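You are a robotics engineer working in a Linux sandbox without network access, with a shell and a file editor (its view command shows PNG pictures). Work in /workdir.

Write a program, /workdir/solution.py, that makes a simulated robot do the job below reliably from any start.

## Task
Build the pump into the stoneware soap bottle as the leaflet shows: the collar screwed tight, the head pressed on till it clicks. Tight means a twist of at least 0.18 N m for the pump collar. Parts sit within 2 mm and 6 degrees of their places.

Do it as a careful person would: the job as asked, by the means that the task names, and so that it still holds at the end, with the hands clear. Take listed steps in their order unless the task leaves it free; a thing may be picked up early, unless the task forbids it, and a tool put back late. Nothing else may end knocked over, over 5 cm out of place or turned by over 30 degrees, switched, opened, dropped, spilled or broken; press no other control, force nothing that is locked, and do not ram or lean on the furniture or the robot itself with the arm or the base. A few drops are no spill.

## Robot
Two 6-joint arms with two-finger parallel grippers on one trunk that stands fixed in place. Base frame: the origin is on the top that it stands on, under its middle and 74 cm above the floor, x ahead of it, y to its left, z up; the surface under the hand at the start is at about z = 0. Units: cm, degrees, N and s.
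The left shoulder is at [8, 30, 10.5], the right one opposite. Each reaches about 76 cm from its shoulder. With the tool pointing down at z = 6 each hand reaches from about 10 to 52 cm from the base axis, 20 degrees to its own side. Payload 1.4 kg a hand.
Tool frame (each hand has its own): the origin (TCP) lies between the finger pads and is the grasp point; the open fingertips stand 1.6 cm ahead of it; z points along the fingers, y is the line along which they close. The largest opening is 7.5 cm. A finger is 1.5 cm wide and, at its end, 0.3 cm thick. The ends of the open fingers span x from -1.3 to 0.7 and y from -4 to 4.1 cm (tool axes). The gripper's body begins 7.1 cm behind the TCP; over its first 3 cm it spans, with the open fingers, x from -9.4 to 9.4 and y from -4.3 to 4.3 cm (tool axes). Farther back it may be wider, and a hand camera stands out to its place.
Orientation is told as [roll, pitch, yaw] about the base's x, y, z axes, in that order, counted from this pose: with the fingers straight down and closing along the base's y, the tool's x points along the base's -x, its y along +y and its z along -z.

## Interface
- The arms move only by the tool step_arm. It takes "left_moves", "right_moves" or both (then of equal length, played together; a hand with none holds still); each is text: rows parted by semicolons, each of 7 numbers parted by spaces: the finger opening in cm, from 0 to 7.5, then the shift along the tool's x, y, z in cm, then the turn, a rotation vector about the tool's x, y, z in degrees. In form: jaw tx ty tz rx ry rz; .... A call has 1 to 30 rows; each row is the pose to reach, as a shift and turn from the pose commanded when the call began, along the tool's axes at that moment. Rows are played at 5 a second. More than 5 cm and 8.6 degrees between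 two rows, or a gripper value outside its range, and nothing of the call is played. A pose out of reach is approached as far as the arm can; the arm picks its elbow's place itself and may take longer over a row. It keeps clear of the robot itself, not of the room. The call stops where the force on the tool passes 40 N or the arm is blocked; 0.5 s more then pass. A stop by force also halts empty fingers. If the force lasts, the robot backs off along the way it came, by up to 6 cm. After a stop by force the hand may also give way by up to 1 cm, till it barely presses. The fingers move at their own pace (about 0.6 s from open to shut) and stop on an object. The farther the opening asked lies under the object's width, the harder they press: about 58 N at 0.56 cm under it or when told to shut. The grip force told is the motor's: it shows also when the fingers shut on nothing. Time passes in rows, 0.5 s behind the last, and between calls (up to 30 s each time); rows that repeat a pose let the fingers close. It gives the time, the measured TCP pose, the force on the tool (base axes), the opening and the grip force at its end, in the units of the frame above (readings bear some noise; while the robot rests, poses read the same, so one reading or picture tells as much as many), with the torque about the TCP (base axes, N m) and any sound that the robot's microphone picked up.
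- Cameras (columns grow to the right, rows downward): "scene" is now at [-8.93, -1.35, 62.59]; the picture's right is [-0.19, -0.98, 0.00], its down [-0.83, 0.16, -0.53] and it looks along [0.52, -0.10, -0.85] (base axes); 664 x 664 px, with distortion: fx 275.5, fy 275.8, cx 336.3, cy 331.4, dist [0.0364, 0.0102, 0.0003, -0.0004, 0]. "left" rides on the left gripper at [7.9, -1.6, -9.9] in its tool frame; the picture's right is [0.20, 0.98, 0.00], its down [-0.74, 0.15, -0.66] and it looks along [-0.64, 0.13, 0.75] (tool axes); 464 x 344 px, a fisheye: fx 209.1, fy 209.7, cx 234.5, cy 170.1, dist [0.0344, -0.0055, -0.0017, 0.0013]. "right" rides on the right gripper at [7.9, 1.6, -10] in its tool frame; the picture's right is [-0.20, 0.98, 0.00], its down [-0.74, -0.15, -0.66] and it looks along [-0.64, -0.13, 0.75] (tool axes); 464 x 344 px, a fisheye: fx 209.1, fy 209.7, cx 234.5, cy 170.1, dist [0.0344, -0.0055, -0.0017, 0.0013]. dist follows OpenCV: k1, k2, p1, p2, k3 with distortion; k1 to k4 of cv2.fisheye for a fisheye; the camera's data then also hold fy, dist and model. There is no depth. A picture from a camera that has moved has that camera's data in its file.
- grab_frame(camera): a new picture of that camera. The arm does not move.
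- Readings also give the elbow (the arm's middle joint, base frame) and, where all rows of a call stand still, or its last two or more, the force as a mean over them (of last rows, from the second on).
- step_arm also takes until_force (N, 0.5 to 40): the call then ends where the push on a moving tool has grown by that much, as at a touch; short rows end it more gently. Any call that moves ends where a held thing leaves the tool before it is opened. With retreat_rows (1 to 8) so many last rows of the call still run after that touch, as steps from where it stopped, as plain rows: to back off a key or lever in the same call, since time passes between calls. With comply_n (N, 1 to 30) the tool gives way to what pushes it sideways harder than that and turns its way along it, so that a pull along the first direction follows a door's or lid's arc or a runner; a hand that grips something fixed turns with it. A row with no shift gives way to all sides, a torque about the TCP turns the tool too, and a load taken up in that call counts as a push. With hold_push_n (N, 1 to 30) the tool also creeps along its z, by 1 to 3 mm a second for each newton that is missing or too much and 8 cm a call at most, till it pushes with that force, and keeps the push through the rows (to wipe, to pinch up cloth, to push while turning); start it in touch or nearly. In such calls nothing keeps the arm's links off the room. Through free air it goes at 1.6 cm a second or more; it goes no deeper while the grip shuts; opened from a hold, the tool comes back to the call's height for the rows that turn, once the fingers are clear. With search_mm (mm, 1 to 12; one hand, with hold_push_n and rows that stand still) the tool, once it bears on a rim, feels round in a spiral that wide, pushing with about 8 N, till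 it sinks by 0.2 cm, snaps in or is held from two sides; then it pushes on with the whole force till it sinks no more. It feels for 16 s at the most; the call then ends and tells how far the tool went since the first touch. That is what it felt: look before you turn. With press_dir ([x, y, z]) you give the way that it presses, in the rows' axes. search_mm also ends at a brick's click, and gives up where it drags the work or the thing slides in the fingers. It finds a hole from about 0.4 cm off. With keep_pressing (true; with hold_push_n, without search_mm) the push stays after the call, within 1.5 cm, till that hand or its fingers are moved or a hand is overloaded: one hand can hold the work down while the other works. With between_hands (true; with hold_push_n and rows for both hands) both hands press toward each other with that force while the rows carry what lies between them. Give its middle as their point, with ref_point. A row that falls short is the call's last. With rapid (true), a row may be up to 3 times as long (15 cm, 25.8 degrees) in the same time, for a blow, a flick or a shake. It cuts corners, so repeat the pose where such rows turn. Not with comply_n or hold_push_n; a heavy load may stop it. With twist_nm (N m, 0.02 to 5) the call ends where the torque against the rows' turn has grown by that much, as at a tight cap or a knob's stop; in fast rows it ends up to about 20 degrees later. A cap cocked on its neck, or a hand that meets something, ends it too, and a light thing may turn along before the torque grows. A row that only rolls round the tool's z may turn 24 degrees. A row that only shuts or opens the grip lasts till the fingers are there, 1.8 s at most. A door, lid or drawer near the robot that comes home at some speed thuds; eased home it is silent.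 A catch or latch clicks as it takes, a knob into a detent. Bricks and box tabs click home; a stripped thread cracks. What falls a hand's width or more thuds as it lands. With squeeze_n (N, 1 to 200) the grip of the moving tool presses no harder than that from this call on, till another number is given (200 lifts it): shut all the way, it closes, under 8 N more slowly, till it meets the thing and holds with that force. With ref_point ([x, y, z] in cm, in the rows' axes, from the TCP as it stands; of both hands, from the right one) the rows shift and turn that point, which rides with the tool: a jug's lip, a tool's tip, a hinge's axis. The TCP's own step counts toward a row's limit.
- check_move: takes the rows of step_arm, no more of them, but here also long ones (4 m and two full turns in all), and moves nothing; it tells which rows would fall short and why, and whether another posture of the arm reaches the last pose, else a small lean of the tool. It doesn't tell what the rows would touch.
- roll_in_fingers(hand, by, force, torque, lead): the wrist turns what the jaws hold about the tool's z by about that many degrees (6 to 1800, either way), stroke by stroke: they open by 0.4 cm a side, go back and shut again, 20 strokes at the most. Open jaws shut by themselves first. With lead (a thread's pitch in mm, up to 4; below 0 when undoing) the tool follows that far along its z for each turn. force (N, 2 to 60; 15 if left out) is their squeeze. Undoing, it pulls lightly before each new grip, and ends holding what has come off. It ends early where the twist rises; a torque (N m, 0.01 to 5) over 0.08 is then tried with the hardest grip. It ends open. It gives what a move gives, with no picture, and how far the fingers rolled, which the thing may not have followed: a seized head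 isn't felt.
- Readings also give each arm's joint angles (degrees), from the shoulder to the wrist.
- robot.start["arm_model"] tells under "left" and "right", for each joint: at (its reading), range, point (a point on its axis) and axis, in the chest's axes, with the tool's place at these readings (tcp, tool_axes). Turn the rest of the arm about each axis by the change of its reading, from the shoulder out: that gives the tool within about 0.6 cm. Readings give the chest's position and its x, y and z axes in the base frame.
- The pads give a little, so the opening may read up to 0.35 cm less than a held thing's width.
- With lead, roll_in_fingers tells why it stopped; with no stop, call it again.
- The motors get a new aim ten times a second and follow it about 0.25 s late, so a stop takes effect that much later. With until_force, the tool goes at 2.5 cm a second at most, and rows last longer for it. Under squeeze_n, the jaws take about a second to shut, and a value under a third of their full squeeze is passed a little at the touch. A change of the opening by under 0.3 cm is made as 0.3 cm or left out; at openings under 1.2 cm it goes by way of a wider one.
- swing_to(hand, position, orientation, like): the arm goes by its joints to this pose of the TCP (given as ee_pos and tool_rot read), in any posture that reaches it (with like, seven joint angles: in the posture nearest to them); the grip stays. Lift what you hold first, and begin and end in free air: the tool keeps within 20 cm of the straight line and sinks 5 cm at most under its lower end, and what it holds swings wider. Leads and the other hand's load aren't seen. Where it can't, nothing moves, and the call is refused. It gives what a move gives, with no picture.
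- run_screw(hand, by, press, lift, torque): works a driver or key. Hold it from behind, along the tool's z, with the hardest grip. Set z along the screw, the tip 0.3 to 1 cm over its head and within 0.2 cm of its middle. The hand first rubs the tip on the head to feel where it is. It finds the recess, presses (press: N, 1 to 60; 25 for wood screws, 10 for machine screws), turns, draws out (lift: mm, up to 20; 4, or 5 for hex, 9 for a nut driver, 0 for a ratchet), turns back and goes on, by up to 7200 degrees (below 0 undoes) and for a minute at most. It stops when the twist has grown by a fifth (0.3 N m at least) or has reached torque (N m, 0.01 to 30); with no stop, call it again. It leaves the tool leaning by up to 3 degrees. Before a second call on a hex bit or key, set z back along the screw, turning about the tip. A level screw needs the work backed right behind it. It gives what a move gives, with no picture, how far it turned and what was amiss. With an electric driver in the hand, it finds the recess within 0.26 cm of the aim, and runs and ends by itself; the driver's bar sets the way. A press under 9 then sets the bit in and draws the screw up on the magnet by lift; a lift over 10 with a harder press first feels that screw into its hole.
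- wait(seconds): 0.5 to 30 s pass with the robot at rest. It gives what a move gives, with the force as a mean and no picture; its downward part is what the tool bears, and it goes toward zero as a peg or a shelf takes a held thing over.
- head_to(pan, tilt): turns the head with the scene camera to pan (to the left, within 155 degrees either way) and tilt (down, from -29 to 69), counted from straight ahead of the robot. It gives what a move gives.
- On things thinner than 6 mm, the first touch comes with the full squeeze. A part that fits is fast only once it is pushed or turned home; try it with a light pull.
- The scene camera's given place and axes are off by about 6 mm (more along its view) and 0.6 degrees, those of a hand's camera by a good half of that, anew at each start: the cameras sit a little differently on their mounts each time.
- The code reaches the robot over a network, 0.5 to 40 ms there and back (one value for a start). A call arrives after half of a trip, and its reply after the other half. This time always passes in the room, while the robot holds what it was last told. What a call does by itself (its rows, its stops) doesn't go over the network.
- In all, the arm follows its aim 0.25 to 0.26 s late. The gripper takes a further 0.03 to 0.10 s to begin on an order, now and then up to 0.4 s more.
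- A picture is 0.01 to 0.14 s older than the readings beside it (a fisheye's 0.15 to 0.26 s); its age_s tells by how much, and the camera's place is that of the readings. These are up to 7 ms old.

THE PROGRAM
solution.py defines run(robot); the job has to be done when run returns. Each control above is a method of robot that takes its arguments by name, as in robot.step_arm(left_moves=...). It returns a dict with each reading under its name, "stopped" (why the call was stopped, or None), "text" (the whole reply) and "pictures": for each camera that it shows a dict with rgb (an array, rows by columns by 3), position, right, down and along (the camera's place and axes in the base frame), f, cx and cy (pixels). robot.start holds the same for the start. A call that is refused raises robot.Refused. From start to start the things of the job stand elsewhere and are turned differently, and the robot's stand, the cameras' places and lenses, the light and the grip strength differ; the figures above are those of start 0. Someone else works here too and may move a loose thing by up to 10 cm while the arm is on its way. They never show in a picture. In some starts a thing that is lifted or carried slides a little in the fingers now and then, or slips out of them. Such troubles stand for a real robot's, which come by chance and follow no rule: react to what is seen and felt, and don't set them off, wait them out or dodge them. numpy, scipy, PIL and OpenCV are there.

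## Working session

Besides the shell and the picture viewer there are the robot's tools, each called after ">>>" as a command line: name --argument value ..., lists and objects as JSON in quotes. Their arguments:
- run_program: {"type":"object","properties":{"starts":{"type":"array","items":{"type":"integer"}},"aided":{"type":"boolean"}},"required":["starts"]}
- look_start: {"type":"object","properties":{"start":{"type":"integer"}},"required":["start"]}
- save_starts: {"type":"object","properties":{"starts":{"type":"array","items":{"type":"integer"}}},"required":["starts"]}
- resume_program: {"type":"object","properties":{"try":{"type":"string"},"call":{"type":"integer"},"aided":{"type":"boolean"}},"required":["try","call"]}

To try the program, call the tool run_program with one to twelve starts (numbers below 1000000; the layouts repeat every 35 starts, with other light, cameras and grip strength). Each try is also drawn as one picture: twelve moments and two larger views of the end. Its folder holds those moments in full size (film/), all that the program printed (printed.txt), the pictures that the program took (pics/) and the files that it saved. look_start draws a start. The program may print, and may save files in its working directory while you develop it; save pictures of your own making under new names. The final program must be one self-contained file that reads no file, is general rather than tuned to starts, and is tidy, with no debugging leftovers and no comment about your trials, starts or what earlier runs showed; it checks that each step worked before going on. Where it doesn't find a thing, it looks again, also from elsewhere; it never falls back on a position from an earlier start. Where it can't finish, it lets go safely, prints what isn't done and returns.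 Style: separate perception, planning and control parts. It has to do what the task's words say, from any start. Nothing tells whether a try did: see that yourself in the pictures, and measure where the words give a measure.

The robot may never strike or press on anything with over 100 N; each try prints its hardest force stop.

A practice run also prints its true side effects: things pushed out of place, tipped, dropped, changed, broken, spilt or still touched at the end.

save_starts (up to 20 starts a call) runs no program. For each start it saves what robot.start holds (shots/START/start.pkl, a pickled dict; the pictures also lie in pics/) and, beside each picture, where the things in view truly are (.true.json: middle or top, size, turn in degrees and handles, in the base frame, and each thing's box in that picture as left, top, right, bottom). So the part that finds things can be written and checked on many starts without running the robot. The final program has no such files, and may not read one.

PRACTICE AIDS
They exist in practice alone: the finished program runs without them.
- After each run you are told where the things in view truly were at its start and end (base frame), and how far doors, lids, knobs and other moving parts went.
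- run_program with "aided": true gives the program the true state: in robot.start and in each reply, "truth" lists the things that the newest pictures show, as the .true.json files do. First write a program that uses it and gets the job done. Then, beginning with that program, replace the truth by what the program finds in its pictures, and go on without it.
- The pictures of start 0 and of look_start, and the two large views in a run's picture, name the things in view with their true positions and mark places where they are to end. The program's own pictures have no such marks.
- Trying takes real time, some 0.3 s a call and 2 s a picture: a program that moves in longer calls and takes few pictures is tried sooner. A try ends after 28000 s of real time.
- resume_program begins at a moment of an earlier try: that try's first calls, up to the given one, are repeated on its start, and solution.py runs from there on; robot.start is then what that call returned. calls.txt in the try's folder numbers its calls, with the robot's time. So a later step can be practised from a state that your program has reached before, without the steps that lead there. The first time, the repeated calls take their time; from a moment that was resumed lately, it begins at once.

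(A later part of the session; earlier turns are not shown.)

```bash
cd /workdir; cat src/10_geometry.py src/20_shapes.py
```

```text
import copy

import cv2
import numpy as np
from scipy.spatial import ConvexHull
from scipy.spatial.distance import cdist
from scipy.spatial.transform import Rotation

# ======================================================================================
# GEOMETRY: rigid poses (4 x 4 matrices) and the kinematics of the arms
# ======================================================================================

RAD = np.pi / 180
UP = np.array([0.0, 0.0, 1.0])
SIDE = {"left": 1, "right": -1}
OTHER = {"left": "right", "right": "left"}


def unit(v):
    v = np.asarray(v, float)
    return v / (np.linalg.norm(v, axis=-1, keepdims=True) + 1e-12)


def rot(vector):
    """Rotation matrix of a rotation vector in degrees."""
    return cv2.Rodrigues(np.asarray(vector, float) * RAD)[0]


def rotvec(matrix):
    """Rotation vector, in degrees, of a rotation matrix."""
    m = matrix
    v = np.array([m[2, 1] - m[1, 2], m[0, 2] - m[2, 0], m[1, 0] - m[0, 1]]) / 2
    sine, cosine = np.linalg.norm(v), (np.trace(m[:3, :3]) - 1) / 2
    if sine < 1e-6 and cosine < 0:
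        return cv2.Rodrigues(np.ascontiguousarray(m[:3, :3]))[0].ravel() / RAD
    return v * np.arctan2(sine, cosine) / max(sine, 1e-12) / RAD


def rot_x(angle):
    c, s = np.cos(angle * RAD), np.sin(angle * RAD)
    return np.array([[1, 0, 0], [0, c, -s], [0, s, c]])


def rot_y(angle):
    c, s = np.cos(angle * RAD), np.sin(angle * RAD)
    return np.array([[c, 0, s], [0, 1, 0], [-s, 0, c]])


def rot_z(angle):
    c, s = np.cos(angle * RAD), np.sin(angle * RAD)
    return np.array([[c, -s, 0], [s, c, 0], [0, 0, 1]])


def angle_between(a, b):
    return np.arccos(np.clip(unit(a) @ unit(b), -1, 1)) / RAD


def rot_between(a, b):
    """The smallest rotation that takes direction a to direction b."""
    axis = np.cross(a, b)
    if np.linalg.norm(axis) < 1e-9:
        axis = np.cross(a, [0.6, 0.8, 0.0] if abs(unit(a)[2]) > 0.5 else UP)
    return rot(unit(axis) * angle_between(a, b))


def heading(v):
    return np.arctan2(v[1], v[0]) / RAD


def wrap(angle):
    return (angle + 180) % 360 - 180


def pose(position=(0, 0, 0), rotation=None):
    t = np.eye(4)
    t[:3, 3] = position
    if rotation is not None:
        t[:3, :3] = rotation
    return t


def inverse(t):
    return pose(-t[:3, :3].T @ t[:3, 3], t[:3, :3].T)


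def apply(t, points):
    return np.asarray(points, float) @ t[:3, :3].T + t[:3, 3]


def shifted(t, shift):
    return pose(t[:3, 3] + shift, t[:3, :3])


def turned(t, rotation, about):
    return pose(about + rotation @ (t[:3, 3] - about), rotation @ t[:3, :3])


def moved(t, twist):
    """t shifted by twist[:3] and turned about its own origin by twist[3:], in base axes."""
    return pose(t[:3, 3] + twist[:3], rot(twist[3:]) @ t[:3, :3])


def difference(a, b):
    """The twist that moves pose b to pose a."""
    return np.r_[a[:3, 3] - b[:3, 3], rotvec(a[:3, :3] @ b[:3, :3].T)]


def twists_about(axes, points, origin):
    """Twists at origin (as columns) of turns by one degree about these lines."""
    return np.hstack([np.cross(axes, origin - points) * RAD, axes]).T


JOINT_LOW = np.array([-148.0, -88, -88, -88, -88, -118])
JOINT_HIGH = np.array([148.0, 118, 85, 88, 88, 118])
TOOL_DOWN = np.diag([-1.0, 1.0, -1.0])
FLANGE_TO_TOOL = np.array([[0.0, 0, 1], [0, 1, 0], [-1, 0, 0]])
UPPER_ARM, FOREARM, WRIST = 26.4, np.array([24.5, 0, 6.0]), 7.4
WRIST_TO_TCP = np.array([4.4, 0, 16.63])


def shoulder(hand):
    return np.array([6.0, 30.0 * SIDE[hand], 10.5])


def chain(hand, q):
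    """Points on the joints' axes, those axes, and the tool's pose."""
    r0 = rot_z(q[0])
    r1, r2, r3 = (r0 @ rot_y(a) for a in np.cumsum(q[1:4]))
    r4 = r3 @ rot_z(q[4])
    tool = r4 @ rot_x(q[5]) @ FLANGE_TO_TOOL
    points = shoulder(hand) + np.cumsum(
        [np.zeros(3), r0[:, 0] * 2, r1[:, 2] * UPPER_ARM, r2 @ FOREARM, r3[:, 0] * WRIST, np.zeros(3)], axis=0)
    axes = np.array([UP, r0[:, 1], r0[:, 1], r0[:, 1], r3[:, 2], r4[:, 0]])
    return points, axes, pose(points[5] + tool @ WRIST_TO_TCP, tool)


def forward(hand, q):
    return chain(hand, q)[2]


def backward(hand, t):
    """Joint angles of a tool pose (elbow up), or None beyond the arm's length."""
    wrist = t[:3, 3] - t[:3, :3] @ WRIST_TO_TCP - shoulder(hand)
    yaw = heading(wrist)
    m = rot_z(-yaw) @ t[:3, :3] @ FLANGE_TO_TOOL.T
    pitch = np.arctan2(-m[2, 0], m[0, 0])
    out = np.hypot(wrist[0], wrist[1]) - 2 - WRIST * np.cos(pitch)
    up = wrist[2] + WRIST * np.sin(pitch)
    fore = np.hypot(FOREARM[0], FOREARM[2])
    cosine = (out ** 2 + up ** 2 - UPPER_ARM ** 2 - fore ** 2) / (2 * UPPER_ARM * fore)
    if abs(cosine) > 1:
        return None
    bend = np.arccos(cosine)
    lift = np.arctan2(out, up) - np.arctan2(fore * np.sin(bend), UPPER_ARM + fore * cosine)
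    elbow = bend - np.arctan2(FOREARM[0], FOREARM[2])
    return np.array([yaw * RAD, lift, elbow, pitch - lift - elbow, np.arcsin(np.clip(m[1, 0], -1, 1)),
                     np.arctan2(-m[1, 2], m[1, 1])]) / RAD


def joint_margin(q):
    return -99.0 if q is None else min((q - JOINT_LOW).min(), (JOINT_HIGH - q).min())


def sweep(change):
    """About how many cm the hand travels, at most, when its joints change by so many degrees."""
    return np.abs(change) @ [45, 45, 40, 26, 19, 12] * RAD


def tool_axes(azimuth, lean):
    """Tool pointing down with its back (-x) towards azimuth; a positive lean swings the
    fingers that way and the camera under the hand, a negative one the camera over it."""
    return rot_z(azimuth) @ rot_y(-lean) @ TOOL_DOWN


# ======================================================================================
# MODELS: the shapes of the things and of the gripper
# ======================================================================================


class Lathe:
    """A solid of revolution about the z axis of `frame`. The profile lists (radius, height)
    corners, going out along the bottom, up the outside and back in along the top. The corners
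    numbered in `creases` show as an edge even where both their faces are seen."""

    CELL, BORDER = 0.02, 0.6

    def __init__(self, profile, frame=None, creases=()):
        self.frame, self.creases = np.eye(4) if frame is None else frame, creases
        self.corners = np.array(profile, float)
        along = unit(np.roll(self.corners, -1, 0) - self.corners)
        self.faces = np.stack([along[:, 1], -along[:, 0]], 1)
        self.low = np.array([0, self.corners[:, 1].min() - self.BORDER])
        self.high = self.corners.max(0) + self.BORDER
        width, height = ((self.high - self.low) / self.CELL).astype(int) + 2
        inside = np.zeros((height, width), np.uint8)
        cv2.fillPoly(inside, [np.round((self.corners - self.low) / self.CELL).astype(np.int32)], 1)
        self.table = self.CELL * (cv2.distanceTransform(1 - inside, cv2.DIST_L2, 5)
                                  - cv2.distanceTransform(inside, cv2.DIST_L2, 5) + inside)

    def distance(self, points):
        p = apply(inverse(self.frame), points)
        flat = np.stack([np.hypot(p[..., 0], p[..., 1]), p[..., 2]], -1)
        near = np.clip(flat, self.low, self.high)
        cell = np.round((near - self.low) / self.CELL).astype(int)
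        return self.table[cell[..., 1], cell[..., 0]] + np.linalg.norm(flat - near, axis=-1)

    def shell(self):
        """Points spread over the surface."""
        rings = [start + share * (end - start) for start, end in zip(self.corners, np.roll(self.corners, -1, 0))
                 for share in np.arange(0, 1, 1 / (1 + int(np.linalg.norm(end - start) / 1.2)))]
        points = np.vstack([[rot_z(turn)[:, 0] * r + UP * z for turn in np.arange(0, 360, 90 / (1 + int(r * 2)))]
                            for r, z in rings])
        return apply(self.frame, points[np.unique((points / 0.3).round(), axis=0, return_index=True)[1]])

    def outline(self, eye, step):
        """Points where the solid ends as seen from eye, and the outward normals there."""
        eye = apply(inverse(self.frame), eye)
        reach, towards = np.hypot(eye[0], eye[1]) + 1e-9, np.arctan2(eye[1], eye[0])
        rows = [np.zeros((0, 5))]
        for i, (r, z) in enumerate(self.corners):
            before, after = self.faces[i - 1], self.faces[i]
            if r > 0 and before[0] * after[1] > before[1] * after[0]:
                turn = np.linspace(-np.pi, np.pi, max(8, int(2 * np.pi * r / step)), endpoint=False)
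                view = np.stack([reach * np.cos(turn) - r, np.full_like(turn, eye[2] - z)], 1)
                a, b = view @ before, view @ after
                normal = unit(np.sign(a)[:, None] * (a[:, None] * after - b[:, None] * before))
                shown = (a * b < 0) | (np.minimum(a, b) > 0) & (i in self.creases)
                rows.append(np.column_stack([np.tile([r, z], (len(turn), 1)), normal, turn])[shown])
            end = self.corners[(i + 1) % len(self.corners)]
            if after[0] > 0.05:
                cosine = (after[0] * r + after[1] * (z - eye[2])) / (after[0] * reach)
                count = int(np.linalg.norm(end - [r, z]) / step + 0.5)
                if abs(cosine) < 1 and count:
                    line = [r, z] + (np.arange(count)[:, None] + 0.5) / count * (end - [r, z])
                    rows += [np.column_stack([line, np.tile([*after, side * np.arccos(cosine)], (count, 1))])
                             for side in (-1, 1)]
        r, z, out, up, turn = np.vstack(rows).T
        c, s = np.cos(turn + towards), np.sin(turn + towards)
        return (apply(self.frame, np.stack([r * c, r * s, z], 1)),
                np.stack([out * c, out * s, up], 1) @ self.frame[:3, :3].T)


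class Hull:
    """The convex solid round some corners."""

    def __init__(self, corners):
        self.corners = np.array(corners, float)
        hull = ConvexHull(self.corners)
        self.planes = np.unique(hull.equations.round(6), axis=0)
        self.edges = [(self.corners[np.delete(hull.simplices[i], k)], hull.equations[[i, j]])
                      for i, row in enumerate(hull.neighbors) for k, j in enumerate(row) if i < j]

    def distance(self, points):
        return (points @ self.planes[:, :3].T + self.planes[:, 3]).max(-1)

    def shell(self):
        return self.corners

    def hides(self, eye, points, swell):
        start = self.planes[:, :3] @ eye + self.planes[:, 3] - swell
        rate = (points - eye) @ self.planes[:, :3].T + 1e-9
        cut = -start / rate
        return np.where(rate < 0, cut, 0).max(-1) < np.where(rate > 0, cut, 1).min(-1)

    def outline(self, eye, step):
        points, normals = [np.zeros((0, 3))], [np.zeros((0, 3))]
        for (start, end), planes in self.edges:
            a, b = planes[:, :3] @ eye + planes[:, 3]
            if a * b < 0:
                count = max(1, int(np.linalg.norm(end - start) / step))
                points.append(start + (np.arange(count)[:, None] + 0.5) / count * (end - start))
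                normals.append(np.tile(unit(abs(b) * planes[0, :3] + abs(a) * planes[1, :3]), (count, 1)))
        return np.vstack(points), np.vstack(normals)


def loft(*sections):
    """The hull of rectangles, each given as (z, low x, high x, low y, high y)."""
    return Hull([(x, y, z) for z, x0, x1, y0, y1 in sections for x in (x0, x1) for y in (y0, y1)])


BOARD_HALF, BOARD_TOP, BOARD_BEVEL = np.array([14.0, 20.0]), 1.2, 0.3


class Slab:
    """The work board: x across its depth, y along its width, with rounded edges."""

    def distance(self, points):
        d = np.abs(points - UP * BOARD_TOP / 2) - [*BOARD_HALF, BOARD_TOP / 2] + BOARD_BEVEL
        return np.linalg.norm(np.maximum(d, 0), axis=-1) + np.minimum(d.max(-1), 0) - BOARD_BEVEL

    def shell(self):
        return np.array([[*-BOARD_HALF, 0], [*BOARD_HALF, BOARD_TOP]])

    def outline(self, eye, step):
        points, normals = [], []
        for axis, sign in ((0, 1), (0, -1), (1, 1), (1, -1)):
            out, along = np.eye(3)[axis] * sign, np.eye(3)[1 - axis]
            spine = out * (BOARD_HALF[axis] - BOARD_BEVEL) + UP * (BOARD_TOP - BOARD_BEVEL)
            if eye @ out > BOARD_HALF[axis]:
                spine[2] = BOARD_BEVEL - 0.08
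            normal = unit(np.cross(along, eye - spine))
            normal *= np.sign(normal @ out)
            run = np.arange(1 - BOARD_HALF[1 - axis], BOARD_HALF[1 - axis] - 0.9, max(step, 0.6))
            points.append(spine + BOARD_BEVEL * normal + run[:, None] * along)
            normals.append(np.tile(normal, (len(run), 1)))
        return np.vstack(points), np.vstack(normals)


def rod(start, end, radius, count):
    """Spheres (x, y, z, radius) along a line."""
    return np.column_stack([np.linspace(start, end, count), np.full(count, radius)])


def finger_spheres():
    rows = []
    for z, back in ((1.45, -0.7), (1.05, -1.1), (0.6, -1.55), (0.1, -2.0), (-0.5, -2.6), (-1.2, -3.3),
                    (-2.0, -4.1), (-2.9, -5.1), (-3.9, -7.0), (-5.2, -9.7)):
        r = np.interp(z, [-4.5, -1.0, 1.4], [1.05, 0.36, 0.15])
        rows.append(rod([back + r, r, z], [0.68 - r, r, z], r, int((0.68 - back) / max(0.45, 1.3 * r)) + 1))
    return np.vstack(rows)


FINGER_SPHERES = finger_spheres()
FINGER_TIP = [(1.38, -0.43, 0.65, 0, 0.29), (-1.0, -2.56, 0.65, 0.05, 0.69)]
FINGER_ROOT = [(-1.0, -2.56, 0.65, 0.05, 0.69), (-4.0, -5.25, 0.65, 0.26, 1.87)]
FINGER_HULLS = [loft(*FINGER_TIP), loft(*FINGER_ROOT, (-5.7, -9.5, 0.65, 0.3, 2.25))]
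PALM_HULL = loft((-5.5, -9.7, 0.7, -4.6, 4.6), (-8.6, -9.7, 0.7, -4.6, 4.6))


def gripper_spheres(hand, gap):
    finger = FINGER_SPHERES + [0, gap / 2, 0, 0]
    wide = max(4.4, gap / 2 + 2.3) - 1.5
    camera = [7.9, -1.6 * SIDE[hand], -10.7]
    return np.vstack([finger, finger * [1, -1, 1, 1], rod([-4.4, 0, -9.5], [-4.4, 0, -18], 3.1, 4),
                      *[rod([x, -wide, -6.9], [x, wide, -6.9], 1.9, 4) for x in (-8, -5.7, -3.4, -1.1)],
                      rod([0, 0, -11.6], camera, 0.8, 6), [[*camera, 1.7]]])


class Figure:
    """An arm as it stands at joint angles q, as spheres; `load` adds spheres in the tool's frame."""

    def __init__(self, hand, base, q, gap, load=None):
        points, axes, tool = chain(hand, q)
        points, axes = apply(base, points), axes @ base[:3, :3].T
        self.tool, self.gap = base @ tool, gap
        hand_part = gripper_spheres(hand, gap)
        if load is not None:
            hand_part = np.vstack([load, hand_part])
        hand_part[:, :3] = apply(self.tool, hand_part[:, :3])
        self.links = np.vstack([rod(points[4] + axes[4] * 3.5, points[4] + axes[4] * 6.5, 3.5, 2),
                                rod(points[2], points[3], 4.2, 7), rod(points[3], points[4], 3.6, 3)[1:]])
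        self.spheres = np.vstack([hand_part, self.links])
        self.upper_arm = rod(points[1], points[2], 5.0, 6)

    def hides(self, eye, points):
        local_eye, local = apply(inverse(self.tool), eye), apply(inverse(self.tool), points)
        hidden = PALM_HULL.hides(local_eye, local, 0.1)
        for flip in ([1, 1, 1], [1, -1, 1]):
            for hull in FINGER_HULLS:
                hidden |= hull.hides(local_eye * flip - [0, self.gap / 2, 0],
                                     local * flip - [0, self.gap / 2, 0], 0.06)
        bulky = np.vstack([self.spheres[self.spheres[:, 3] > 2], self.spheres[-12:-11], self.upper_arm])
        bulky = bulky[np.linalg.norm(bulky[:, :3] - eye, axis=1) > bulky[:, 3] + 0.5]
        ahead = unit(points - eye) @ (bulky[:, :3] - eye).T
        crossed = (((bulky[:, :3] - eye) ** 2).sum(1) - ahead ** 2 < bulky[:, 3] ** 2) & (ahead > 0)
        return hidden | (crossed & (ahead < np.linalg.norm(points - eye, axis=-1, keepdims=True))).any(-1)
```

```bash
cd /workdir; cat src/30_vision.py src/31_kinds.py src/32_calibration.py src/34_eyes.py
```

```text
# ======================================================================================
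# PERCEPTION 1: pictures, and fitting known shapes to their edges
# ======================================================================================


def spread(shift, turn):
    """Covariance of a pose with these deviations in cm and degrees."""
    return np.diag(np.r_[np.ones(3) * shift, np.ones(3) * turn] ** 2)


class Picture:
    """A picture with its lens and the camera's pose, which is known to within `cov`."""

    def __init__(self, data):
        self.rgb = np.ascontiguousarray(data["rgb"], np.float32)
        self.focal = np.array([data["f"], data["fy"]])
        self.centre = np.array([data["cx"], data["cy"]])
        self.dist = data["dist"]
        self.fisheye = data["model"] == "fisheye"
        u, _, vt = np.linalg.svd(np.column_stack([data["right"], data["down"], data["along"]]))
        self.pose = pose(data["position"], u @ vt)
        self.cov = spread(0.8, 0.8)
        self.screens = []

    @property
    def eye(self):
        return self.pose[:3, 3]

    def _lens(self, p):
        k = self.dist
        if self.fisheye:
            r = np.hypot(p[..., 0], p[..., 1]) + 1e-9
            t = np.arctan2(r, p[..., 2])
            return p[..., :2] * (t * np.polyval([k[3], k[2], k[1], k[0], 1], t * t) / r)[..., None]
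        x, y = np.moveaxis(p[..., :2] / np.maximum(p[..., 2:], 1e-3), -1, 0)
        r2 = x * x + y * y
        gain = np.polyval([k[4], k[1], k[0], 1], r2)
        return np.stack([x * gain + 2 * k[2] * x * y + k[3] * (r2 + 2 * x * x),
                         y * gain + 2 * k[3] * x * y + k[2] * (r2 + 2 * y * y)], -1)

    def project(self, points):
        return self._lens((points - self.eye) @ self.pose[:3, :3]) * self.focal + self.centre

    def covers(self, pixels, border=3):
        inside = ((pixels > border) & (pixels < np.array(self.rgb.shape[1::-1]) - 1 - border)).all(-1)
        if self.fisheye:
            inside &= np.linalg.norm(pixels - self.centre, axis=-1) < 231 - border
        return inside

    def sees(self, points, border=3):
        """Which points are in the picture and not behind the robot's hands."""
        seen = self.covers(self.project(points), border)
        for screen in self.screens:
            seen &= ~screen.hides(self.eye, points)
        return seen

    def sample(self, pixels, image=None):
        image = self.rgb if image is None else image
        flat = np.clip(pixels, -9, 9999).reshape(-1, 2).astype(np.float32)
        rows = np.resize(flat, (len(flat) // 1024 + 1, 1024, 2)) if len(flat) else np.zeros((1, 1, 2), np.float32)
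        values = cv2.remap(image, rows, None, cv2.INTER_LINEAR, borderMode=cv2.BORDER_REPLICATE)
        return values.reshape(-1, *image.shape[2:])[:len(flat)].reshape(pixels.shape[:-1] + image.shape[2:])

    def across(self, points, normals, offsets):
        """Colours along the normals of an outline, at these offsets in pixels."""
        start = self.project(points)
        size = np.linalg.norm(points - self.eye, axis=1, keepdims=True) / self.focal[0]
        out = self.project(points + normals * size) - start
        line = start[:, None] + offsets[:, None] * out[:, None]
        side = unit(out[:, None, ::-1] * [1, -1])
        return sum(self.sample(line + k * side) for k in (-0.8, 0, 0.8)) / 3


class Thing:
    """Something of a known kind at a pose, which is known to within `cov`."""

    def __init__(self, kind, at, cov=None):
        self.kind, self.pose = kind, np.array(at, float)
        self.cov = spread(0.5, 10) if cov is None else cov

    @property
    def position(self):
        return self.pose[:3, 3]

    @property
    def axis(self):
        return self.pose[:3, 2]

    def distance(self, points):
        local = apply(inverse(self.pose), points)
        return np.min([solid.distance(local) for solid in self.kind.solids], axis=0)

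    def hides(self, eye, points, start=0.12):
        """Which points lie behind this thing as seen from eye."""
        rays = unit(eye - points)
        middle = apply(self.pose, self.kind.middle) - points
        ahead = (middle * rays).sum(-1)
        near = (np.linalg.norm(middle - ahead[..., None] * rays, axis=-1) < self.kind.radius) \
            & (ahead > -self.kind.radius)
        points, rays = points[near], rays[near]
        way = np.maximum(ahead[near] - self.kind.radius, start)
        inside = np.zeros(len(way), bool)
        for _ in range(16):
            gap = self.distance(points + way[:, None] * rays)
            inside |= gap < -0.025
            way += np.maximum(gap, 0.1)
        near[near] = inside
        return near

    def outline(self, picture, others=(), spacing=2.0):
        """The visible points of the outline in a picture, and their normals."""
        step = spacing * np.linalg.norm(picture.eye - self.position) / picture.focal[0]
        eye = apply(inverse(self.pose), picture.eye)
        points, normals = map(np.vstack, zip(*[solid.outline(eye, step) for solid in self.kind.solids]))
        points, normals = apply(self.pose, points), normals @ self.pose[:3, :3].T
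        probes = points + normals * 0.04
        seen = picture.sees(probes)
        for thing in (self, *others):
            seen[seen] = ~thing.hides(picture.eye, probes[seen])
        return points[seen], normals[seen]


def find_edges(picture, kind, points, normals, reach):
    """How many pixels farther out each point's edge really lies, and how clear it is (0 to 1)."""
    offsets = np.arange(-reach - 2.5, reach + 2.6, 0.5)
    colours = picture.across(points, normals, offsets)
    middle = offsets[5:-5]
    inner, outer = colours[:, 1:-9], colours[:, 9:-1]
    tone = np.sqrt(colours + 10)
    slope = np.linalg.norm(tone[:, 2:] - tone[:, :-2], axis=2)
    peak = slope[:, 4:-4]
    clear = peak / (peak + kind.contrast) * kind.borders(inner, outer)
    clear *= (peak >= slope[:, 3:-5]) & (peak >= slope[:, 5:-3])
    best = (clear * np.exp(-0.4 * (middle / reach) ** 2)).argmax(1)
    rows = np.arange(len(points))
    window = colours[rows[:, None], best[:, None] + np.arange(2, 9)]
    change = np.diff(window, axis=1)
    weight = np.maximum((change * unit(change[:, 2] + change[:, 3])[:, None]).sum(2), 0) ** 2 + 1e-9
    return middle[best] + weight @ np.arange(-1.25, 1.3, 0.5) / weight.sum(1), clear[rows, best]


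def edge_rates(picture, points, normals, origin):
    """Pixels that each edge point moves outward for a twist of its body about origin."""
    scale = picture.focal[0] / np.linalg.norm(points - picture.eye, axis=1, keepdims=True)
    return np.hstack([normals, np.cross(points - origin, normals) * RAD]) * scale


def fit(things, pictures, reaches=(6, 4, 3, 2, 2), others=()):
    """Moves things and cameras, each within its covariance, till outlines lie on edges.
    Each thing is told its `support`: the share of its outline that was found."""
    bodies = [*things, *pictures]
    first = [body.pose for body in bodies]
    size = 6 * len(bodies)
    prior = np.zeros((size, size))
    for i, body in enumerate(bodies):
        prior[6 * i:6 * i + 6, 6 * i:6 * i + 6] = np.linalg.inv(body.cov + 1e-10 * np.eye(6))
    for reach in reaches:
        rates, offsets, clear, owner = [], [], [], []
        for i, thing in enumerate(things):
            screens = [t for t in (*things, *others) if t is not thing and t.kind.opaque]
            for j, picture in enumerate(pictures, len(things)):
                points, normals = thing.outline(picture, screens)
                offset, clarity = find_edges(picture, thing.kind, points, normals, reach)
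                rate = np.zeros((len(points), size))
                rate[:, 6 * i:6 * i + 6] = edge_rates(picture, points, normals, thing.position)
                rate[:, 6 * j:6 * j + 6] = -edge_rates(picture, points, normals, picture.eye)
                rates.append(rate), offsets.append(offset), clear.append(clarity), owner.append([i] * len(points))
        rates, offsets, clear, owner = map(np.concatenate, (rates, offsets, clear, owner))
        away = np.concatenate([difference(body.pose, start) for body, start in zip(bodies, first)])
        step = np.zeros(size)
        for width in np.array([1.0, 0.7, 0.5, 0.35, 0.3, 0.3]) * reach:
            weight = clear ** 2 / (1 + ((offsets - rates @ step) / width) ** 2) ** 1.5 / (0.6 + reach / 10) ** 2
            information = (rates.T * weight) @ rates + prior
            step = np.linalg.solve(information, (rates.T * weight) @ offsets - prior @ away)
        for i, body in enumerate(bodies):
            body.pose = moved(body.pose, step[6 * i:6 * i + 6])
    cov = np.linalg.inv(information)
    found = (np.abs(offsets - rates @ step) < 0.9) & (clear > 0.3)
    for i, body in enumerate(bodies):
        body.cov = cov[6 * i:6 * i + 6, 6 * i:6 * i + 6]
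    for i, thing in enumerate(things):
        thing.points = int((owner == i).sum())
        thing.support = found[owner == i].sum() / (thing.points + 3)


def soft(value, width):
    """0 well below zero, 1 well above it."""
    return 0.5 + 0.5 * np.tanh(value / width)


def blueness(rgb):
    return np.log((rgb[..., 2] + 8) / (rgb[..., 0] + 8))


def any_borders(inner, outer):
    return 1.0


def board_borders(inner, outer):
    return (soft(blueness(inner) + 0.03, 0.06) * soft(-0.08 - blueness(outer), 0.06)
            * soft(blueness(inner) - blueness(outer) - 0.25, 0.08)
            * soft(np.minimum(inner.max(-1), outer.max(-1)) - 50, 10))


def black_borders(inner, outer):
    return soft(outer.max(-1) / (inner.max(-1) + 10) - 1.35, 0.15) * soft(120 - inner.max(-1), 15)


def white_borders(inner, outer):
    return soft(0.24 - np.abs(blueness(inner) + 0.03), 0.05) * soft(inner.max(-1) - 55, 15)


def blue_borders(inner, outer):
    return soft(blueness(inner) - 0.45, 0.1) * soft(blueness(inner) - blueness(outer) - 0.15, 0.08)


def brass_borders(inner, outer):
    return soft(-0.1 - blueness(inner), 0.1) * soft(blueness(outer) - blueness(inner), 0.15)


def wood_borders(inner, outer):
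    return soft(-0.25 - blueness(inner), 0.08) * soft(blueness(outer) - blueness(inner) - 0.2, 0.1)


class Kind:
    """What is known of a thing: its solids, and how its edges look."""

    def __init__(self, name, solids, borders, contrast=0.5, opaque=True):
        self.name, self.solids, self.borders, self.contrast, self.opaque = name, solids, borders, contrast, opaque
        self.shell = np.vstack([solid.shell() for solid in solids])
        self.middle = (self.shell.min(0) + self.shell.max(0)) / 2
        self.radius = np.linalg.norm(self.shell - self.middle, axis=1).max() + 0.1


def tube(start, end, radius):
    """A closed cylinder between two points."""
    start, end = np.array(start, float), np.array(end, float)
    length = np.linalg.norm(end - start)
    return Lathe([(0, 0), (radius, 0), (radius, length), (0, length)], pose(start, rot_between(UP, end - start)))


BOARD = Kind("board", [Slab()], board_borders, 0.2)
BOTTLE = Kind("bottle", [Lathe([(0, 0), (2.75, 0), (2.9, 0.15), (2.9, 8.0), (2.77, 8.45), (2.3, 8.76), (1.47, 8.82),
                                (1.47, 10.35), (1.42, 10.4), (1.14, 10.4), (1.14, 6), (0, 6)], creases=[9])],
              white_borders)
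GASKET = Kind("gasket", [Lathe([(1.1, 0), (1.41, 0), (1.46, 0.05), (1.46, 0.22), (1.41, 0.27), (1.1, 0.27)])],
              black_borders)
BARREL = Kind("barrel", [Lathe([(0, 0), (0.3, 0), (0.3, 5.12), (1.07, 5.81), (1.07, 9.7), (1.455, 9.7), (1.455, 10),
                                (1.065, 10), (1.065, 10.79), (0.82, 10.79), (0.82, 7.1), (0, 7.1)], creases=[9])],
              white_borders)
BALL = Kind("ball", [Lathe([(0.6 * np.sin(a), -0.6 * np.cos(a)) for a in np.linspace(0, np.pi, 13)])], any_borders)
SPRING = Kind("spring", [tube([0, 0, 0], [0, 0, 2.2], 0.72)], any_borders, opaque=False)
PISTON = Kind("piston", [Lathe([(0, 0), (0.7, 0), (0.745, 0.05), (0.745, 0.9), (0.7, 0.96), (0.49, 0.96), (0.49, 3.54),
                                (0.45, 3.58), (0, 3.58)])], blue_borders)
COLLAR = Kind("collar", [Lathe([(1.57, 0), (1.88, 0), (1.88, 2.56), (1.83, 2.61), (1.27, 2.61), (1.27, 2.93),
                                (0.56, 2.93), (0.56, 2.3), (1.57, 2.3)], creases=[6])], brass_borders)
HEAD = Kind("head", [Lathe([(0.52, 0), (0.85, 0), (0.85, 0.96), (1.16, 0.96), (1.28, 1.08), (1.28, 2.02), (1.1, 2.2),
                            (0, 2.2), (0, 0.95), (0.52, 0.95)]),
                     tube([1.1, 0, 1.63], [3.75, 0, 1.63], 0.32), tube([3.65, 0, 1.66], [4.2, 0, 1.25], 0.32)],
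            brass_borders)


def peg(radius, height):
    return Kind("peg", [tube([0, 0, 0], [0, 0, height], radius)], wood_borders)


BLOCK = Kind("block", [loft((0, -2, 2, -2, 2), (3.6, -2, 2, -2, 2))], wood_borders)
GASKET_SEAT, BALL_SEAT = np.array([-5.5, 7.5, 2.12]), np.array([-6.0, -8.0, 2.95])
FIXTURES = [(BLOCK, (6, 13)), (peg(1.12, 0.9), GASKET_SEAT[:2]), (peg(0.6, 1.15), BALL_SEAT[:2]),
            (peg(0.42, 0.82), (-4.5, 14)), (peg(0.42, 0.6), (5.5, -14))]


# ======================================================================================
# PERCEPTION 2: where the hands and their cameras truly are
# ======================================================================================

CAMERA_MOUNT = {"left": pose([7.91, -1.64, -10.0], rot([-34.36, -27.96, 74.69])),
                "right": pose([7.88, 1.63, -9.92], rot([-29.50, -36.24, 96.81]))}
STIFFNESS = np.array([1.4, 1.4, 1.4, 0.17, 0.17, 0.17])  # N m a degree
PLAY_TORQUE = np.array([0.3, 0.3, 0.3, 0.1, 0.1, 0.1])  # N m that take up a joint's play


def weight_torques(hand, q):
    points, axes, tool = chain(hand, q)
    middles = np.vstack([points[0], (points[1:4] + points[2:5]) / 2, points[4], apply(tool, [-3.5, 0, -9])])
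    masses = np.triu(np.tile([0, 1.47, 0.98, 0.47, 0.4, 0.7], (6, 1)))
    levers = masses @ middles - masses.sum(1, keepdims=True) * points
    return (np.cross(levers, -0.0981 * UP) * axes).sum(1)


class Calibration:
    """Learns from pictures of the board how an arm differs from its readings: the seat of its
    base and of its camera, and each joint's offset, sag and play. `lag` is command less reading."""

    MEAN = np.r_[0, 0, -0.2, 0, -0.8, np.zeros(8), 0.4, -0.4, 0, 0, 0,
                 0, 0.02, 0.02, 0.3, 0.24, 0.2, 0.15, 0.15, 0.1, 0.15, 0.2, 0.27]
    DEVIATION = np.r_[3, 2, 1.5, 0.4, 0.5, 0.7, 0.45, 0.35, 0.5, [0.3] * 3, 0.5, 0.8, 0.7, 3.5, 2.0, 3.0,
                      0.01, 0.05, 0.08, 0.18, 0.15, 0.1, 0.06, 0.1, 0.08, 0.07, 0.07, 0.1]
    START_DOUBT = np.array([0.9, 0.6, 0.2])  # how far the TCP may be from its first reading

    def __init__(self, hand, start):
        self.hand, self.start = hand, start
        self.values = self.MEAN.copy()
        self.sightings, self.finger_sightings = [], []
        self._solve()

    @property
    def base(self):
        return pose(shoulder(self.hand) + self.values[:3], rot(self.values[3:6])) @ pose(-shoulder(self.hand))

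    @property
    def mount(self):
        return moved(CAMERA_MOUNT[self.hand], self.values[6:12])

    def _terms(self, q, lag):
        weight = weight_torques(self.hand, q)
        return np.hstack([np.eye(6), np.diag(weight), np.diag(np.tanh((weight - STIFFNESS * lag) / PLAY_TORQUE))])

    def errors(self, q, lag):
        """True joint angles less their readings."""
        return self._terms(q, lag) @ self.values[12:]

    def tool(self, q, lag):
        return self.base @ forward(self.hand, q + self.errors(q, lag))

    def _riding(self, q, terms, seat):
        """The pose of something seated on the tool, its rates by the values, and its scatter."""
        points, axes, tool = chain(self.hand, q + terms @ self.values[12:])
        base = self.base
        points, axes, tool = apply(base, points), axes @ base[:3, :3].T, base @ tool
        place = tool @ seat
        by_joint = twists_about(axes, points, place[:3, 3])
        rates = np.hstack([np.eye(6, 3), twists_about(np.eye(3), points[:1], place[:3, 3]),
                           np.kron(np.eye(2), tool[:3, :3]), by_joint @ terms])
        return place, rates, by_joint @ by_joint.T * 0.07 ** 2 + spread(0.015, 0.03)

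    def camera(self, q, lag):
        """The camera's pose and its covariance."""
        camera, rates, scatter = self._riding(q, self._terms(q, lag), self.mount)
        return camera, rates @ self.cov @ rates.T + scatter

    @staticmethod
    def _evidence(picture, expected, cov):
        """What a fit has added to a camera's expected pose: a matrix and a vector of information."""
        before = np.linalg.inv(cov)
        return picture.pose, np.linalg.inv(picture.cov) - before, before @ difference(picture.pose, expected)

    def learn_board(self, q, lag, picture, expected, cov):
        self.sightings.append((q, self._terms(q, lag), *self._evidence(picture, expected, cov)))
        self._solve()

    def learn_fingers(self, picture, expected, cov):
        self.finger_sightings.append(self._evidence(picture, expected, cov))
        self._solve()

    def _solve(self):
        for _ in range(3 if len(self.sightings) < 8 else 1):
            information = np.diag(self.DEVIATION ** -2.0)
            pull = information @ (self.MEAN - self.values)
            tool, rates, _ = self._riding(self.start, self._terms(self.start, 0), np.eye(4))
            rates[:, 6:12] = 0
            weighted = rates[:3].T / self.START_DOUBT ** 2
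            information += weighted @ rates[:3]
            pull += weighted @ (forward(self.hand, self.start) - tool)[:3, 3]
            for seen, matrix, vector in self.finger_sightings:
                share = 1 / len(self.finger_sightings)
                information[6:12, 6:12] += share * matrix
                pull[6:12] += share * (vector - matrix @ difference(self.mount, seen))
            for q, terms, seen, matrix, vector in self.sightings:
                camera, rates, scatter = self._riding(q, terms, self.mount)
                soften = np.linalg.inv(np.eye(6) + matrix @ scatter)
                force = soften @ (vector - matrix @ difference(camera, seen))
                trust = 1 if len(self.sightings) < 8 else 1 / (1 + force @ scatter @ force / 15)
                information += trust * rates.T @ soften @ matrix @ rates
                pull += trust * rates.T @ force
            self.cov = np.linalg.inv(information)
            self.values = self.values + self.cov @ pull


class Eyes:
    """Takes pictures and pins each of them to the board, whose place defines the world."""

    def __init__(self, link):
        self.link, self.arms = link, link.arms
        self.room = None
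        self.scene = None

    def find_board(self, picture):
        """The largest blue patch on the table, as a board with its long side facing the robot."""
        x, y = np.meshgrid(np.arange(5, 65, 0.25), np.arange(-45, 45, 0.25), indexing="ij")
        colours = picture.sample(picture.project(np.stack([x, y, np.full_like(x, BOARD_TOP)], -1)))
        blue = (blueness(colours) > 0.04) & (colours.max(-1) > 50)
        blue = cv2.morphologyEx(blue.astype(np.uint8), cv2.MORPH_OPEN, np.ones((9, 9)))
        count, labels, stats, _ = cv2.connectedComponentsWithStats(blue)
        if count < 2:
            return None
        patch = labels == 1 + stats[1:, cv2.CC_STAT_AREA].argmax()
        middle, size, turn = cv2.minAreaRect(np.column_stack([x[patch], y[patch]]).astype(np.float32))
        turn = wrap(2 * (turn + 90 * (size[0] > size[1]))) / 2
        board = Thing(BOARD, pose([*middle, 0], rot_z(turn)), spread([2, 2, 0], [0, 0, 5]))
        fit([board], [picture], (10, 6, 4, 2, 2))
        board.cov = spread(0, 0)
        return board if board.support > 0.3 else None

    def look(self, camera):
        return self.develop(camera, self.link.call("grab_frame", camera=camera)["pictures"][camera])

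    def develop(self, camera, data):
        picture = Picture(data)
        picture.camera = camera
        arm = self.arms.get(camera)
        if arm:
            arm.reading = backward(camera, picture.pose @ inverse(CAMERA_MOUNT[camera]))
            arm.update()
            picture.pose, picture.cov = arm.calibration.camera(arm.reading, arm.lag)
        elif self.scene is not None and np.allclose(self.scene[0], picture.pose, atol=0.05):
            picture.pose, picture.cov = self.scene[1], self.scene[2] + spread(0.02, 0.02)
        given, cov = picture.pose, picture.cov
        picture.screens = [each.standing for each in self.arms.values()]
        doubt = 3.6 * np.sqrt(4 * np.trace(cov[:3, :3]) + np.trace(cov[3:, 3:]))
        reaches = (30, 20, 10, 5, 3, 2) if doubt > 2.5 and arm else (10, 5, 3, 2) if doubt > 1.2 else (5, 2)
        board = self.room.board
        fit([board], [picture], reaches, self.room.obstacles())
        if board.support * board.points < 20:
            picture.pose, picture.cov = given, cov
        elif arm:
            arm.calibration.learn_board(arm.reading, arm.lag, picture, given, cov)
            arm.update()
        else:
            self.scene = Picture(data).pose, picture.pose, picture.cov
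        picture.screens = [each.standing for each in self.arms.values()]
        if arm:
            picture.tool = picture.pose @ inverse(arm.calibration.mount)
        return picture

    def learn_fingers(self, picture):
        """Corrects the camera's seat on the hand by where the empty fingers show."""
        arm = self.arms[picture.camera]
        hulls = [loft(*[(z, x0, x1, side * (y0 + arm.gap / 2), side * (y1 + arm.gap / 2))
                        for z, x0, x1, y0, y1 in sections])
                 for side in (1, -1) for sections in (FINGER_TIP, FINGER_ROOT)]
        fingers = Thing(Kind("fingers", hulls, black_borders, 0.3), np.eye(4), spread(0.02, 0.2))
        view = copy.copy(picture)
        expected, cov = arm.calibration.mount, spread(0.25, 0.25)
        view.pose, view.cov, view.screens = expected, cov, []
        fit([fingers], [view], (8, 5, 3, 2))
        if fingers.support > 0.4:
            arm.calibration.learn_fingers(view, expected, cov)
            arm.update()
```

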